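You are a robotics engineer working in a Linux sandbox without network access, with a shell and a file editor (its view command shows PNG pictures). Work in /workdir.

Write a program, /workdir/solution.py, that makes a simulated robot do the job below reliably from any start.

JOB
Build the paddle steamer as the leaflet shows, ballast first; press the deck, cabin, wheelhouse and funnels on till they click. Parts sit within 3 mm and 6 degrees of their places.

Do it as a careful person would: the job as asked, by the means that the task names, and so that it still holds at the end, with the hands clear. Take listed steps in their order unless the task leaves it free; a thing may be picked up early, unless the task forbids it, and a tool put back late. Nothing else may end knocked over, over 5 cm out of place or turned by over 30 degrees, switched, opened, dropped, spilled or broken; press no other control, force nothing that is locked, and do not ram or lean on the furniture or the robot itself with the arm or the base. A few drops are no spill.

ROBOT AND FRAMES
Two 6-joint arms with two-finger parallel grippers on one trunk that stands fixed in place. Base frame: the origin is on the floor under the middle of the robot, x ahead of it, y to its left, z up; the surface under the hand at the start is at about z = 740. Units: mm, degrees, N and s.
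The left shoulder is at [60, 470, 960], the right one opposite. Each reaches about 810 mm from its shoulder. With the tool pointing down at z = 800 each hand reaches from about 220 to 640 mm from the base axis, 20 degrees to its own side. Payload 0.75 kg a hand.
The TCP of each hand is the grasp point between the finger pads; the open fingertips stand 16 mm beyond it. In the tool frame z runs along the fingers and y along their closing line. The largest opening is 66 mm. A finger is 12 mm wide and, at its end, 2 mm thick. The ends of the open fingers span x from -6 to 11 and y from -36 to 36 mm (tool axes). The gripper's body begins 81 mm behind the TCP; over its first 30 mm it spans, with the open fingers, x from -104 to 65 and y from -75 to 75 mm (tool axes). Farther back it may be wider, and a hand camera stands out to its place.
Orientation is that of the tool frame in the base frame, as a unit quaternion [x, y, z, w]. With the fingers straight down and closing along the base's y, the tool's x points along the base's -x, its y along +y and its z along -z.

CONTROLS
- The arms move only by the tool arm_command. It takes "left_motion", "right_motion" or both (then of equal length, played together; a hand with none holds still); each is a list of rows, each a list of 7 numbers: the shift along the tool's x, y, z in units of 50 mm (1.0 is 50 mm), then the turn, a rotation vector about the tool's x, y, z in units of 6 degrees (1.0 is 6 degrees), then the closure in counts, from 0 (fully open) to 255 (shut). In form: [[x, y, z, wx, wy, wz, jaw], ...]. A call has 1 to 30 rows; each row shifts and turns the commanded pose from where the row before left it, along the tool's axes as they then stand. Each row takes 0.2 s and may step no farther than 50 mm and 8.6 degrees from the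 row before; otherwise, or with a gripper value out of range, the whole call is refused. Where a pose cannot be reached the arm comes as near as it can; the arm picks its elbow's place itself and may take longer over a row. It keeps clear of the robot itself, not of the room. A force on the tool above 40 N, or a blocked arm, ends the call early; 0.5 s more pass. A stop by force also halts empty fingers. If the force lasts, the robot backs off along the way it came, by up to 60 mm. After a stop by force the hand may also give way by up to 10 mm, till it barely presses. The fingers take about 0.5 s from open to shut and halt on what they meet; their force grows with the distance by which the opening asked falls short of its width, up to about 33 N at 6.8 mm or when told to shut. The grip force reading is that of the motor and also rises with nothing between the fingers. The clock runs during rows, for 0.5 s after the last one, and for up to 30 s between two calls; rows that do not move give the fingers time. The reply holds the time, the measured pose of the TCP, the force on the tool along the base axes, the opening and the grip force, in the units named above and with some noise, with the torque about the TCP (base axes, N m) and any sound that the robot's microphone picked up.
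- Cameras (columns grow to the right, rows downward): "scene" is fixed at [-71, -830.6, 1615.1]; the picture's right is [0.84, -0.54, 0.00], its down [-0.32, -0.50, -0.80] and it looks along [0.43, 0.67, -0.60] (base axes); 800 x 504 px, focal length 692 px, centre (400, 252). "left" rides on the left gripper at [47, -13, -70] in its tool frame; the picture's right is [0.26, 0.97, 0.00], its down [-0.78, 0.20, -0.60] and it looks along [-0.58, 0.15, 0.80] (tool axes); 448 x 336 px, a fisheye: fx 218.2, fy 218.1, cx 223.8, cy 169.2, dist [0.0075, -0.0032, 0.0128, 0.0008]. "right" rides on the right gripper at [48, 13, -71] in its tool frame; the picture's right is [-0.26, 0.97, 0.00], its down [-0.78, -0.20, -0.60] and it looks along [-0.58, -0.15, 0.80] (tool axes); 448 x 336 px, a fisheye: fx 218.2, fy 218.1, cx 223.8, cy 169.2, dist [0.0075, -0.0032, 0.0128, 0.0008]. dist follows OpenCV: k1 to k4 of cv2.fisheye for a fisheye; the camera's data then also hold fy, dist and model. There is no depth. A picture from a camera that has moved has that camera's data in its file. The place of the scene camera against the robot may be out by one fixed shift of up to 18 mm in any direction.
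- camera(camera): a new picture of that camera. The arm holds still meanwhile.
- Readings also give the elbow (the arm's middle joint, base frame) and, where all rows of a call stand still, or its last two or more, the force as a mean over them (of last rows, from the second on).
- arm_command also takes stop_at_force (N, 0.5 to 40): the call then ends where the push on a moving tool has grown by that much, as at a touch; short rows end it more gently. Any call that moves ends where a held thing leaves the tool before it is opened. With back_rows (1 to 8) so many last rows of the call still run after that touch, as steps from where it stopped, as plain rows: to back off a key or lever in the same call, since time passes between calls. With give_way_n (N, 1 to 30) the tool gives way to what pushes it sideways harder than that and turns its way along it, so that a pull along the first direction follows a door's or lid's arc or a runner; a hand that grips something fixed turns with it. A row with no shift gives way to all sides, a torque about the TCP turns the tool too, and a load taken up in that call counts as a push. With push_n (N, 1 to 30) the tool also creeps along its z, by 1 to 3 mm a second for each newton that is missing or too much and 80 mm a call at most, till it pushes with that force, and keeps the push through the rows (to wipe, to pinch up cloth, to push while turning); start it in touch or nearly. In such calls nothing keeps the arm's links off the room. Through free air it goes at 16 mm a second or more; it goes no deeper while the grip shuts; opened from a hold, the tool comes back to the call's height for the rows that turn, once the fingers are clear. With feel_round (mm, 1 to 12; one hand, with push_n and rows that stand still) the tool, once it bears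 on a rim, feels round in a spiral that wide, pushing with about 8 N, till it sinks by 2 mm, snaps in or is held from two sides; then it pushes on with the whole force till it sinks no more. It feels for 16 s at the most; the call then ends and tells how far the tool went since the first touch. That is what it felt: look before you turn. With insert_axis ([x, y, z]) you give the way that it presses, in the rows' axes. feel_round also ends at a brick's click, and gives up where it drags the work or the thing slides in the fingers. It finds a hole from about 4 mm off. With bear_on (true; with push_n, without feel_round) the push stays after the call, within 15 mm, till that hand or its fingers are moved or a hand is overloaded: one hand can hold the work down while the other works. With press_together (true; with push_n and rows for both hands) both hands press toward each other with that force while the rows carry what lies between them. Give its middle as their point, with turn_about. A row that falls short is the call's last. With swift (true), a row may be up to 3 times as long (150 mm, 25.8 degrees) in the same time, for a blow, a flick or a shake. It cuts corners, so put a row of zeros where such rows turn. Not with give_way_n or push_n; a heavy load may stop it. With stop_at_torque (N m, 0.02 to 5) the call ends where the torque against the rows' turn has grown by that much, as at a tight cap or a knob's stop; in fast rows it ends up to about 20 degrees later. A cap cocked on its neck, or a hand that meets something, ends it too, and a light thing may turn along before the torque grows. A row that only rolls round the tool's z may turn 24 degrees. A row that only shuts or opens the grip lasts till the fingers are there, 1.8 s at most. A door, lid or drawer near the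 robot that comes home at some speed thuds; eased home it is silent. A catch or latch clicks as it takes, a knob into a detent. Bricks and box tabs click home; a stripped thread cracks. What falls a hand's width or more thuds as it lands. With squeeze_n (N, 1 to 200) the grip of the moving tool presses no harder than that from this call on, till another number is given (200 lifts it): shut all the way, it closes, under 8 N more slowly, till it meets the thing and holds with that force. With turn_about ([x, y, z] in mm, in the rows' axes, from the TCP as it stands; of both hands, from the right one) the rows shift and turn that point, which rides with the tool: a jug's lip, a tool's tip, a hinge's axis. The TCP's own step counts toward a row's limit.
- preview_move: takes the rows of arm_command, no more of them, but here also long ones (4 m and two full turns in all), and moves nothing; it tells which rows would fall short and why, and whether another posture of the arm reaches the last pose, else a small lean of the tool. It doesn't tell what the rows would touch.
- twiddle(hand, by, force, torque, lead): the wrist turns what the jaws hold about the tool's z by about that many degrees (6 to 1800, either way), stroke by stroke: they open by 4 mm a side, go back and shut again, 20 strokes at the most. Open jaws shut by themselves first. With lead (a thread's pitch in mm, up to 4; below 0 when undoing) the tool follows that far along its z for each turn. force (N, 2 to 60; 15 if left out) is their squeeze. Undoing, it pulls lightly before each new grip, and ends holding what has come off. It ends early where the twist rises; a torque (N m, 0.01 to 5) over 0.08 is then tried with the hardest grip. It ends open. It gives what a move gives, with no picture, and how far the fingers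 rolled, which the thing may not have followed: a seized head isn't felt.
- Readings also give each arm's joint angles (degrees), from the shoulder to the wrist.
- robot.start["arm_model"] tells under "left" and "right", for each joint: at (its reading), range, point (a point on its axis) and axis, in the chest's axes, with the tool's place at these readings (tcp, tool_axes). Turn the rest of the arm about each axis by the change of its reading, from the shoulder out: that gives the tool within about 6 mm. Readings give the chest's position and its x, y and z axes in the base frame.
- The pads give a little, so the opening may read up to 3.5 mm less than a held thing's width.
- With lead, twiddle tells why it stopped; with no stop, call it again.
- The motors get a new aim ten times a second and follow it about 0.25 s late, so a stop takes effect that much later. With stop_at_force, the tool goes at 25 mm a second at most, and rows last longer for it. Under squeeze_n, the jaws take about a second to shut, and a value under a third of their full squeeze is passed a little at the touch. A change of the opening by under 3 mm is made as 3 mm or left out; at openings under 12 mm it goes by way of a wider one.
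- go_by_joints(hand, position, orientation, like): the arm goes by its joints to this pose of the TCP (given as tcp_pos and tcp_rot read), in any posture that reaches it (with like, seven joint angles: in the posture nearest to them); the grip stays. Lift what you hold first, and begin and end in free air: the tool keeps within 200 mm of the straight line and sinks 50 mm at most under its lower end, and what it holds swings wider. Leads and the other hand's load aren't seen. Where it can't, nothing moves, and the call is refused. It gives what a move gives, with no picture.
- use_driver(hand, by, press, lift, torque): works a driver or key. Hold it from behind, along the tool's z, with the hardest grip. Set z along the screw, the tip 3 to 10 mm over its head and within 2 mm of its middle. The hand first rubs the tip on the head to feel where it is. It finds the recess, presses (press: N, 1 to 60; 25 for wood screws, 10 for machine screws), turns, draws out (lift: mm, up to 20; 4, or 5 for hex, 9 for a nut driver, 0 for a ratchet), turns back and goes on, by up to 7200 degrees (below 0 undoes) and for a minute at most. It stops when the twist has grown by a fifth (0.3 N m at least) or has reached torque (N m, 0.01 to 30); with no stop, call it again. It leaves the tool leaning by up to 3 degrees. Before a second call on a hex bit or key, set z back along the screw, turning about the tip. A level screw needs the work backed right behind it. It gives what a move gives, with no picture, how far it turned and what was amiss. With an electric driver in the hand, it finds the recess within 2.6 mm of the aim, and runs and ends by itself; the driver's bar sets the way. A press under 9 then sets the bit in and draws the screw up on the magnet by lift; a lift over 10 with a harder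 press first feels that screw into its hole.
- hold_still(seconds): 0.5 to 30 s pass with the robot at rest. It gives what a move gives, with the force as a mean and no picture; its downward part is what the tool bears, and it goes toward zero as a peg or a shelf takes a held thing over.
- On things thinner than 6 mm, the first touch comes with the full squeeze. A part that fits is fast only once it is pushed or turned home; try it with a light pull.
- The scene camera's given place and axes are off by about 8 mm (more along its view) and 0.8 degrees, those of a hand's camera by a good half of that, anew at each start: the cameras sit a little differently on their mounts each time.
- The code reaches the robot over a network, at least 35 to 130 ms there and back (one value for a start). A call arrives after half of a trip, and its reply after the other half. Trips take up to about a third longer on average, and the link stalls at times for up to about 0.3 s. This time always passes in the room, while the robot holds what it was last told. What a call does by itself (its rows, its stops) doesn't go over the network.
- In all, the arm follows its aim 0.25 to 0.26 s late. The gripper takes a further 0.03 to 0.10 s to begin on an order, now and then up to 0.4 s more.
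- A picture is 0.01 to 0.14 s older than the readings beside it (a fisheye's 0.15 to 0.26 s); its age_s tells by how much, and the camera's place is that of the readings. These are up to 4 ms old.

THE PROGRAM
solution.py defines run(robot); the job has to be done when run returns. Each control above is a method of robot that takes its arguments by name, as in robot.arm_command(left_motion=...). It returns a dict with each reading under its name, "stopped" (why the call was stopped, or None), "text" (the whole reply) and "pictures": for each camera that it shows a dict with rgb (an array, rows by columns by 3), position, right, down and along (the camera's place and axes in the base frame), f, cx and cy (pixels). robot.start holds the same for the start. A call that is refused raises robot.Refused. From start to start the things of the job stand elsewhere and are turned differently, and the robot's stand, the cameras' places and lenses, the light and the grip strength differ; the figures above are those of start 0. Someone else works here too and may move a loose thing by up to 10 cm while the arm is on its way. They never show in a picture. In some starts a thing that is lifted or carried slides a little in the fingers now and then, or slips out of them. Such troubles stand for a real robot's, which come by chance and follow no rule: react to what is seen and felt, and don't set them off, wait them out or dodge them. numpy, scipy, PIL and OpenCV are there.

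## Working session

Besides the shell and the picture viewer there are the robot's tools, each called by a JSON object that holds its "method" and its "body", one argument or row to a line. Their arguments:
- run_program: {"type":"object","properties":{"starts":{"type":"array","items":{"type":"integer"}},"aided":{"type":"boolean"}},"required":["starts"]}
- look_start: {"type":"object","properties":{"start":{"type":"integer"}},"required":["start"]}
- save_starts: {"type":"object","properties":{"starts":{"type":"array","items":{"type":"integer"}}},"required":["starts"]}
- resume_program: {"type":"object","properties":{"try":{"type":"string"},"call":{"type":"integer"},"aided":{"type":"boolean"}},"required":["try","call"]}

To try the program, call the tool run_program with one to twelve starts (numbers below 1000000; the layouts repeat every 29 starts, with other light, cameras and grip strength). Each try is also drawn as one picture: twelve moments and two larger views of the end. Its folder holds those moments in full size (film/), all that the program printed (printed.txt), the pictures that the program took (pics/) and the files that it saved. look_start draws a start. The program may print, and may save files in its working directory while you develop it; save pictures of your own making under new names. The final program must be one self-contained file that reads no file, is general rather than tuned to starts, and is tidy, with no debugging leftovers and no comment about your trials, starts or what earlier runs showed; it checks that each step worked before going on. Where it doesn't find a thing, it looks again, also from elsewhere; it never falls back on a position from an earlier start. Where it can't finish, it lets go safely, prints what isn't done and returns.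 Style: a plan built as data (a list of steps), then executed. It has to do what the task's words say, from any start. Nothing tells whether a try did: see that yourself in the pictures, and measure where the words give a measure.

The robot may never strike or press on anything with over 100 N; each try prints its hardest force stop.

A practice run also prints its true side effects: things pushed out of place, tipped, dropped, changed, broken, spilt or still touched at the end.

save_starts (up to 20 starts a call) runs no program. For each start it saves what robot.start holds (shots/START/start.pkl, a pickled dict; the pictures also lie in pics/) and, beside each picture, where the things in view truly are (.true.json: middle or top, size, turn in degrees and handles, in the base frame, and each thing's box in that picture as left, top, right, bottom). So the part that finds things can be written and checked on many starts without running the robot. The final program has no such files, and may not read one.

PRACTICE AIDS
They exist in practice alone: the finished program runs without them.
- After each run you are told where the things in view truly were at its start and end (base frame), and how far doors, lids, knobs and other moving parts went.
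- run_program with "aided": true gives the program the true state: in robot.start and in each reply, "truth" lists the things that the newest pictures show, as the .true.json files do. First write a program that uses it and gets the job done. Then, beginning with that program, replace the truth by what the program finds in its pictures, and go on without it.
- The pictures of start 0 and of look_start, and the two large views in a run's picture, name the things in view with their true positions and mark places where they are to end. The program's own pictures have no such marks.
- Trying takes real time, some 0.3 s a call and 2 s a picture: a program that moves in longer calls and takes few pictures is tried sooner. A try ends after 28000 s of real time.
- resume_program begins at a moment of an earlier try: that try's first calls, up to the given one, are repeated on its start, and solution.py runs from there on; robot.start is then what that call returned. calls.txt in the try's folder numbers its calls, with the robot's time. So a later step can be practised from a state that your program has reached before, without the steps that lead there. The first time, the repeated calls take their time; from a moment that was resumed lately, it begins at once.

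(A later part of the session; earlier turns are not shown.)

View /workdir/v/m.png

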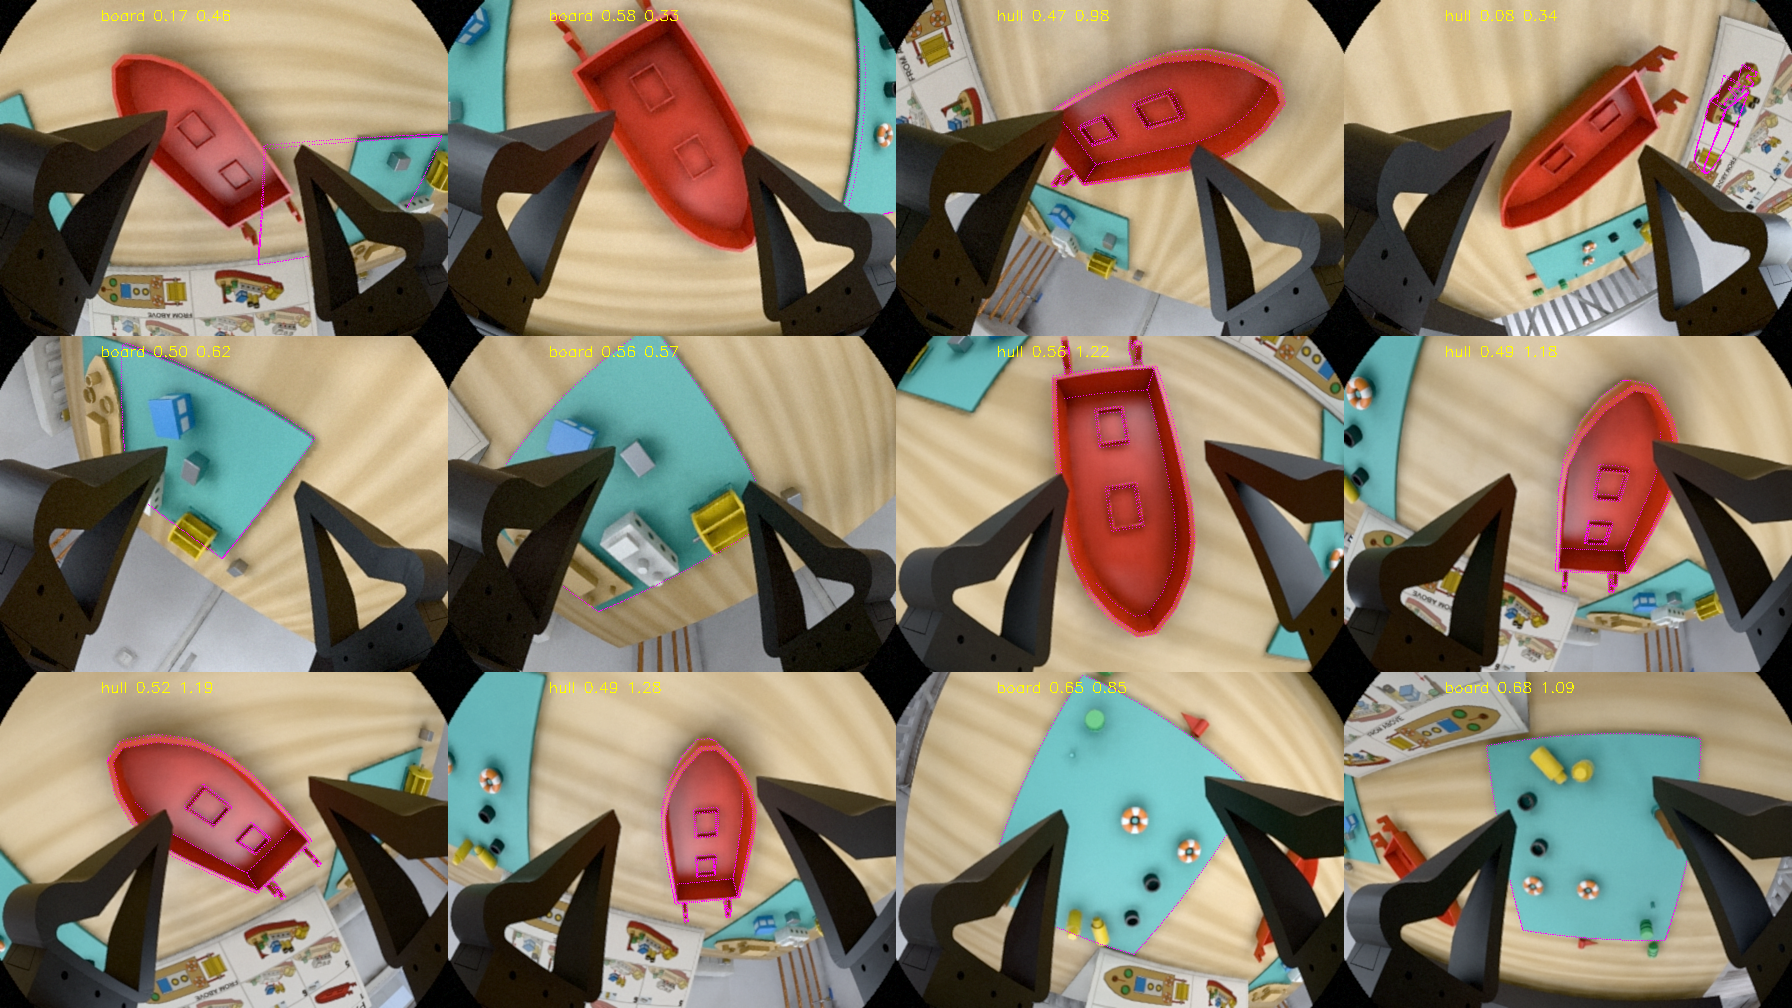

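```bash
cd /workdir; ls -la . src dev; wc -l src/*.py
```

```text
.:
total 120
drwxr-xr-x  9 agent agent  4096 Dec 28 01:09 .
drwxr-xr-x 22 root  root   4096 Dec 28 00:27 ..
-rw-r--r--  1 agent agent 66586 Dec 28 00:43 allt.pkl
drwxr-xr-x  3 agent agent  4096 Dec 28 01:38 dev
-rw-r--r--  1 agent agent   637 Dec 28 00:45 mont.py
drwxr-xr-x  2 agent agent  4096 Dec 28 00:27 pics
drwxr-xr-x 12 agent agent  4096 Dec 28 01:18 runs
drwxr-xr-x 31 agent agent  4096 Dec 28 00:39 shots
-rw-r--r--  1 agent agent  2490 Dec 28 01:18 solution.py
drwxr-xr-x  2 agent agent  4096 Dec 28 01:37 src
drwxr-xr-x  3 agent agent  4096 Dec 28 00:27 start0
-rw-r--r--  1 agent agent   827 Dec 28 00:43 tab.py
drwxr-xr-x  2 agent agent  4096 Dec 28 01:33 v

dev:
total 3448
drwxr-xr-x 3 agent agent    4096 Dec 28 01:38 .
drwxr-xr-x 9 agent agent    4096 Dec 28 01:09 ..
drwxr-xr-x 2 agent agent    4096 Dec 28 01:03 __pycache__
-rw-r--r-- 1 agent agent    1449 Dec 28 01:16 back0.py
-rw-r--r-- 1 agent agent    3941 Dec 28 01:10 boot.py
-rw-r--r-- 1 agent agent    2395 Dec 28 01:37 cal0.py
-rw-r--r-- 1 agent agent   40107 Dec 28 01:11 cams12.pkl
-rw-r--r-- 1 agent agent   40107 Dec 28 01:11 cams18.pkl
-rw-r--r-- 1 agent agent   40107 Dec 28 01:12 cams3.pkl
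-rw-r--r-- 1 agent agent 2843193 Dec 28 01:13 colstat.pkl
-rw-r--r-- 1 agent agent    1707 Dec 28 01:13 colstat.py
-rw-r--r-- 1 agent agent    1317 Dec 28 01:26 core.py
-rw-r--r-- 1 agent agent     882 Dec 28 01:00 crops.py
-rw-r--r-- 1 agent agent    4779 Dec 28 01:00 ex.py
-rw-r--r-- 1 agent agent    2615 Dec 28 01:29 finger.pkl
-rw-r--r-- 1 agent agent    2920 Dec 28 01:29 fitfinger.py
-rw-r--r-- 1 agent agent    5155 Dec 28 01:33 fitp.py
-rw-r--r-- 1 agent agent     568 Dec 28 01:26 fr0.py
-rw-r--r-- 1 agent agent     984 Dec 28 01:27 fr1.py
-rw-r--r-- 1 agent agent    1174 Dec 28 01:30 gauge.py
-rw-r--r-- 1 agent agent    2180 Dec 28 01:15 kin0.py
-rw-r--r-- 1 agent agent    3092 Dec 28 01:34 params.json
-rw-r--r-- 1 agent agent     578 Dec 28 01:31 params0.json
-rw-r--r-- 1 agent agent    5269 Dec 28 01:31 pmodels.py
-rw-r--r-- 1 agent agent    1437 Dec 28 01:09 rect.py
-rw-r--r-- 1 agent agent     297 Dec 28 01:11 show.py
-rw-r--r-- 1 agent agent  120330 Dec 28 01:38 sight12.pkl
-rw-r--r-- 1 agent agent  106201 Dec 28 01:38 sight18.pkl
-rw-r--r-- 1 agent agent  110103 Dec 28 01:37 sight3.pkl
-rw-r--r-- 1 agent agent  112072 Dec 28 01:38 sight7.pkl
-rw-r--r-- 1 agent agent    1419 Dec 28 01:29 viz.py

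src:
total 52
drwxr-xr-x 2 agent agent  4096 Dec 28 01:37 .
drwxr-xr-x 9 agent agent  4096 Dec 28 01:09 ..
-rw-r--r-- 1 agent agent  2263 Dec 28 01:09 a_geom.py
-rw-r--r-- 1 agent agent  5275 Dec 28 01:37 b_shape.py
-rw-r--r-- 1 agent agent  7108 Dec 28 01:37 c_parts.py
-rw-r--r-- 1 agent agent 12559 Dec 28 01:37 d_view.py
-rw-r--r-- 1 agent agent  3597 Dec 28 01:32 e_fit.py
-rw-r--r-- 1 agent agent  3906 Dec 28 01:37 f_search.py
   82 src/a_geom.py
  112 src/b_shape.py
  140 src/c_parts.py
  236 src/d_view.py
   69 src/e_fit.py
   62 src/f_search.py
  701 total
```

```bash
cd /workdir; cat src/a_geom.py src/b_shape.py src/c_parts.py
```

```text
"""Builds the toy paddle steamer with two arms and their hand cameras.

Parts are found by colour, located by fitting 3D models to the edges in the pictures,
and fitted together under visual control. Lengths are in mm, angles in degrees.
"""
import itertools
from dataclasses import dataclass, field

import cv2
import numpy as np
from scipy.spatial import ConvexHull, cKDTree
from scipy.spatial.transform import Rotation

# ---------------------------------------------------------------- poses (4 x 4 matrices)

X, Y, Z = np.eye(3)


def unit(v):
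    v = np.asarray(v, float)
    return v / (np.linalg.norm(v, axis=-1, keepdims=True) + 1e-12)


def turn(vector):
    """Rotation matrix of a rotation vector in degrees."""
    return cv2.Rodrigues(np.radians(np.asarray(vector, float)))[0]


def turn_vector(matrix):
    return Rotation.from_matrix(matrix[..., :3, :3]).as_rotvec(degrees=True)


def pose(position=(0, 0, 0), rotation=None):
    result = np.eye(4)
    result[:3, 3] = position
    if rotation is not None:
        result[:3, :3] = rotation
    return result


def spin(vector):
    return pose(rotation=turn(vector))


def inverse(frame):
    return pose(-frame[:3, :3].T @ frame[:3, 3], frame[:3, :3].T)


def apply(frame, points):
    return np.asarray(points, float) @ frame[:3, :3].T + frame[:3, 3]


def shifted(frame, shift):
    return pose(frame[:3, 3] + shift, frame[:3, :3])


def nudged(frame, change):
    """The frame shifted by change[:3] and turned about its own origin by change[3:], in the outer axes."""
    return pose(frame[:3, 3] + change[:3], turn(change[3:]) @ frame[:3, :3])


def difference(frame, reference):
    """The change for which nudged(reference, change) is the frame."""
    return np.r_[frame[:3, 3] - reference[:3, 3], turn_vector(frame[:3, :3] @ reference[:3, :3].T)]


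def angle_between(a, b):
    return np.degrees(np.arccos(np.clip(unit(a) @ unit(b), -1, 1)))


def swing(a, b):
    """The shortest rotation that takes direction a to direction b."""
    axis = np.cross(a, b)
    if np.linalg.norm(axis) < 1e-9:
        axis = np.cross(a, X if abs(unit(a)[0]) < 0.9 else Y)
    return turn(unit(axis) * angle_between(a, b))


def heading(vector):
    return np.degrees(np.arctan2(vector[1], vector[0]))


# ---------------------------------------------------------------- shapes


@dataclass
class Loft:
    """A solid skinned over closed rings of points, from bottom to top, each ring anticlockwise."""
    rings: np.ndarray
    colour: object          # a name, or a function of the band and the sector
    closed: bool = False    # the last ring joins the first, as in a tube

    def moved(self, frame):
        return Loft(apply(frame, self.rings), self.colour, self.closed)

    def faces(self):
        """Yields the corners (as indices into the rings' points) and the colour of each quadrilateral."""
        count, size = self.rings.shape[:2]
        paint = self.colour if callable(self.colour) else lambda band, sector: self.colour
        for band in range(count if self.closed else count - 1):
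            low, high = band * size, (band + 1) % count * size
            for i in range(size):
                j = (i + 1) % size
                yield (low + i, low + j, high + j, high + i), paint(band, i)
        if not self.closed:
            for i in range(1, size - 1, 2):
                fan = np.array([0, i, i + 1, min(i + 2, size - 1)])
                yield tuple(fan[::-1]), paint(0, 0)
                yield tuple(fan + (count - 1) * size), paint(count - 2, 0)


def stack(levels, colour, closed=False):
    """A loft from (outline, height) pairs."""
    return Loft(np.array([np.c_[outline, np.full(len(outline), z)] for outline, z in levels], float), colour, closed)


def rectangle(length, width, x=0, y=0):
    return np.array([[1, 1], [-1, 1], [-1, -1], [1, -1]]) * [length / 2, width / 2] + [x, y]


def block(length, width, z0, z1, colour, x=0, y=0):
    outline = rectangle(length, width, x, y)
    return stack([(outline, z0), (outline, z1)], colour)


def lathe(profile, colour, x=0, y=0, closed=False, sides=24):
    """A round solid from (radius, height) pairs."""
    angles = np.arange(sides) * 2 * np.pi / sides
    circle = np.c_[np.cos(angles), np.sin(angles)] * (1 + (np.pi / sides) ** 2 / 4)
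    return stack([(circle * radius + [x, y], z) for radius, z in profile], colour, closed)


def tube(outer, inner, z0, z1, colour, x=0, y=0):
    return lathe([(outer, z0), (outer, z1), (inner, z1), (inner, z0)], colour, x, y, closed=True)


def inset(outline, distance):
    along = unit(np.roll(outline, -1, 0) - outline)
    after = np.c_[-along[:, 1], along[:, 0]]
    before = np.roll(after, 1, 0)
    return outline + distance * (before + after) / (1 + (before * after).sum(1, keepdims=True))


class Shape:
    """The faces of some lofts, and points along every edge that can show in a picture."""

    def __init__(self, lofts, spacing=1.5):
        self.lofts = lofts
        quads, colours, edges, offset = [], [], {}, 0
        for loft in lofts:
            for corners, colour in loft.faces():
                corners = [offset + corner for corner in corners]
                for a, b in zip(corners, corners[1:] + corners[:1]):
                    if a != b:
                        edges.setdefault((min(a, b), max(a, b)), []).append(len(quads))
                quads.append(corners)
                colours.append(colour)
            offset += loft.rings.shape[0] * loft.rings.shape[1]
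        self.corners = np.vstack([loft.rings.reshape(-1, 3) for loft in lofts])
        self.quad_corners = np.array(quads)
        self.quads = self.corners[self.quad_corners]
        self.colours = np.array(colours)
        diagonals = np.cross(self.quads[:, 2] - self.quads[:, 0], self.quads[:, 3] - self.quads[:, 1])
        self.normals, self.areas = unit(diagonals), np.linalg.norm(diagonals, axis=1) / 2
        self.middle = (self.corners.min(0) + self.corners.max(0)) / 2
        self.radius = np.linalg.norm(self.corners - self.middle, axis=1).max()

        ends, sides = np.array(list(edges)), np.array(list(edges.values()))
        bend = (self.normals[sides[:, 0]] * self.normals[sides[:, 1]]).sum(1)
        painted = self.colours[sides[:, 0]] != self.colours[sides[:, 1]]
        run = self.corners[ends[:, 1]] - self.corners[ends[:, 0]]
        length = np.linalg.norm(run, axis=1)
        count = np.where((bend < 0.9999) | painted, np.maximum(1, np.round(length / spacing)), 0).astype(int)
        edge = np.repeat(np.arange(len(ends)), count)
        self.fraction = (np.concatenate([np.arange(n) for n in count]) + 0.5) / count[edge]
        self.ends, self.sides = ends[edge], sides[edge]
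        self.points = self.corners[self.ends[:, 0]] + run[edge] * self.fraction[:, None]
        self.steps = run[edge] / count[edge, None]
        self.painted = painted[edge]
        self.sharp = (bend[edge] < 0.6) | self.painted

    def skin(self, spacing):
        """Points spread over the faces."""
        points = []
        for a, b, c, d in self.quads:
            nu = int(max(np.linalg.norm(b - a), np.linalg.norm(c - d)) / spacing) + 1
            nv = int(max(np.linalg.norm(d - a), np.linalg.norm(c - b)) / spacing) + 1
            u, v = np.arange(nu)[:, None, None] / nu, np.arange(nv)[None, :, None] / nv
            points.append(((a + (b - a) * u) * (1 - v) + (d + (c - d) * u) * v).reshape(-1, 3))
        return np.vstack(points)


# ---------------------------------------------------------------- the parts

# Every part has its own axes: x toward the bow, z up from its foot (the deck's from its top face).

HALF_PLAN = [(107, 7), (90, 23.6), (69, 36), (45, 43.5), (19, 46), (-107, 46)]
PLAN = np.array(HALF_PLAN + [(x, -y) for x, y in HALF_PLAN[::-1]], float)
BALLAST_BAYS = (-63, 10)
AXLE = (-141, 0, 29.6)
RIM, FLOOR, DECK, ROOF = 34.1, 2.5, 37.1, 29.2
BOARD = 8


def decal(outline, paint, normal, at):
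    return stack([(outline, -0.3), (outline, 0.05)], paint).moved(pose(at, np.c_[np.cross(Z, normal), Z, normal]))


def hull_lofts():
    inner = inset(PLAN, 3.5)
    lofts = [stack([(PLAN * [0.955, 0.85], 0), (PLAN, 22), (PLAN, RIM), (inner, RIM), (inset(PLAN, 4.1), FLOOR)], "red")]
    for x in BALLAST_BAYS:
        outer, inner = rectangle(36.2, 26.2, x), rectangle(32.4, 22.4, x)
        lofts.append(stack([(outer, FLOOR), (outer, 9), (inner, 9), (inner, FLOOR)], "red", closed=True))
    profile = [(-155, 41), (-148.1, 41), (-144.8, 35), (-144.7, 27), (-137.3, 27), (-137.2, 35), (-133.9, 41),
               (-127.1, 41), (-121.1, 27), (-107, 27)]
    for y in (33, -33):
        rings = [[(x, y + 2.85, z), (x, y - 2.85, z), (x, y - 2.85, 13), (x, y + 2.85, 13)] for x, z in profile]
        lofts.append(Loft(np.array(rings), "red"))
    return lofts


def deck_lofts():
    lofts = [stack([(PLAN, -3), (PLAN, 0)], "tan"), block(80.3, 38.3, 0, 16, "tan", -24), tube(8.1, 5.7, 0, 16, "tan", 78)]
    for side in (1, -1):
        lofts.append(lathe([(4.3, 0), (4.3, 14.3), (3, 16.2)], "tan", -88, 24 * side, sides=16))
        lofts.append(tube(13, 11.2, 0, 6.6, "tan", 44, 22 * side))
    return lofts


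def cabin_lofts():
    lofts = [block(88, 45.5, 0, ROOF, "white"), block(20.3, 28.3, ROOF, 38.5, "white", 28.3)]
    lofts += [lathe([(6.35, ROOF), (6.35, 42.2), (5.15, 44)], "white", x) for x in (-31.2, -4)]
    porthole = lathe([(4.5, 0)], "glass", sides=12).rings[0, :, :2]
    return lofts + [decal(porthole, "glass", side * Y, (k * 22.1, side * 22.75, 13.8))
                    for side in (1, -1) for k in (-1.5, -0.5, 0.5, 1.5)]


def wheelhouse_lofts():
    lofts = [block(27.4, 35.5, 0, 27, "blue"), block(31, 39, 27, 30, "blue")]
    for side in (1, -1):
        lofts.append(decal(rectangle(19.9, 10.6), "pane", side * Y, (0, side * 17.75, 15.6)))
        lofts += [decal(rectangle(12.4, 10.6), "pane", side * X, (side * 13.7, y, 15.6)) for y in (9.2, -9.2)]
    return lofts


def wheel_lofts():
    """The wheel's z is its axle, and its origin the middle."""
    lofts = [lathe([(25.2, -22), (25.2, 22)], "yellow"), lathe([(2.6, -39.2), (2.6, 39.2)], "steel", sides=12)]
    for low, high, radius, sides in ((22, 25.3, 26, 36), (25.3, 28.7, 5.8, 12)):
        lofts += [lathe([(radius, z0), (radius, z1)], "yellow", sides=sides) for z0, z1 in ((low, high), (-high, -low))]
    return lofts


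def lifebuoy_lofts():
    profile = [(10.3 + 4.7 * np.sin(angle), 4.9 - 4.9 * np.cos(angle)) for angle in np.arange(12) * np.pi / 6]
    return [lathe(profile, "buoy", closed=True)]


def pennant_lofts():
    flag = np.array([(5.5, 3.3), (29.5, 12.6), (5.5, 20.2)])
    return [tube(6, 4.2, 0, 21.8, "red"), stack([(flag, -1), (flag, 1)], "red").moved(spin(Z * 180) @ spin(X * 90))]


# Levels of a finger along the tool's z: z, its x from and to, and its y from and to beyond half the opening.
FINGER = np.array([
    [-81, -20, 18.5, 8.1, 27.2], [-58.7, -19.5, 18.6, 8, 27.1], [-55.5, -26.1, 24.4, 7.6, 26.9],
    [-50.2, -26.5, 27.2, 7, 26.4], [-45.2, -24.2, 26.7, 6.3, 25.9], [-35.1, -20.4, 18.4, 5.2, 24.6],
    [-10, -11.4, 13.3, 2.75, 13.9], [16, -1.5, 8.4, -0.1, 1.7]])


def fingers(opening, spare=0.0):
    levels = FINGER + np.array([0, -spare, spare, opening / 2 - spare, opening / 2 + spare])
    return Shape([Loft(np.array([[(x1, s * y1, z), (x0, s * y1, z), (x0, s * y0, z), (x1, s * y0, z)][::s]
                                 for z, x0, x1, y0, y1 in levels]), "finger") for s in (1, -1)], 2)


@dataclass
class Kind:
    name: str
    lofts: list
    paint: str
    rests: tuple = ((0, 0, 0),)     # the turns in which it can lie on a table, the usual one first
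    folds: int = 1                  # how often it repeats round its z; 0 if it is round
    flips: bool = False             # it is the same upside down
    foot: float = 0                 # how far it reaches down beyond what shows of it

    def __post_init__(self):
        self.shape = Shape(self.lofts, np.clip(np.ptp(self.lofts[0].rings[..., 0]) / 80, 1.2, 4))
        self.skin = np.vstack([self.shape.skin(3 + self.shape.radius / 40), self.shape.corners])
        self.skin = self.skin[np.unique(np.round(self.skin / 2.5), axis=0, return_index=True)[1]]

    def lowest(self, frame):
        return apply(frame, self.shape.corners)[:, 2].min() - self.foot

    def middle(self, frame):
        return apply(frame, self.shape.middle)

    def resting(self, rotation, spot):
        """Its pose in that attitude, with its middle over the spot and its lowest point at the spot's height."""
        frame = pose(rotation=rotation)
        return shifted(frame, spot - np.r_[self.middle(frame)[:2], self.lowest(frame)])

    def twins(self, steps=24):
        """The turns that leave it looking the same."""
        count, middle = self.folds or steps, pose(self.shape.middle * Z)
        return np.array([spin(Z * 360 * k / count) @ middle @ spin(X * flip) @ inverse(middle)
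                         for flip in (0, 180)[:1 + self.flips] for k in range(count)])


UPRIGHT, ON_SIDE, ON_END, INVERTED = (0, 0, 0), (90, 0, 0), (0, 90, 0), (180, 0, 0)
KINDS = {kind.name: kind for kind in [
    Kind("board", [block(260, 320, 0, BOARD, "teal")], "teal", folds=2),
    Kind("hull", hull_lofts(), "red"),
    Kind("ballast", [block(29.8, 19.8, 0, 20.3, "steel")], "steel", (UPRIGHT, ON_END), folds=2, flips=True),
    Kind("wheel", wheel_lofts(), "yellow", (ON_SIDE, (30, 0, 0)), folds=0, flips=True),
    Kind("deck", deck_lofts(), "tan", foot=7),
    Kind("barrel", [lathe([(8.95, 0), (10.1, 8.7), (10.1, 10.9), (10.1, 17.1), (10.1, 19.3), (8.95, 28)],
                          lambda band, sector: "hoop" if band in (1, 3) else "green")],
         "green", (UPRIGHT, ON_SIDE), folds=0, flips=True),
    Kind("lifebuoy", lifebuoy_lofts(), "buoy", folds=0, flips=True),
    Kind("cabin", cabin_lofts(), "white", (UPRIGHT, ON_SIDE, (-90, 0, 0))),
    Kind("funnel", [lathe([(7.4, 15), (7.4, 0), (10, 0), (10, 35.6), (6.7, 35.6), (6.7, 43.5), (5.25, 46)], "yellow")],
         "yellow", (UPRIGHT, ON_SIDE, INVERTED), folds=0),
    Kind("wheelhouse", wheelhouse_lofts(), "blue", (UPRIGHT, (86, 0, 0), (0, 86, 0), INVERTED), folds=2),
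    Kind("mast", [lathe([(4.5, 0), (4.5, 16), (6, 16), (6, 70.3), (2.9, 70.3), (2.9, 94.5), (1.9, 96)], "brown")],
         "brown", (UPRIGHT, ON_SIDE), folds=0),
    Kind("funnel top", [tube(11, 8.4, 0, 15, "black")], "black", (UPRIGHT, ON_SIDE), folds=0, flips=True),
    Kind("pennant", pennant_lofts(), "red", (UPRIGHT, INVERTED, (82, -8.4, 8.4), (-82, -8.4, -8.4))),
]}


# ---------------------------------------------------------------- pictures and edge fitting
```

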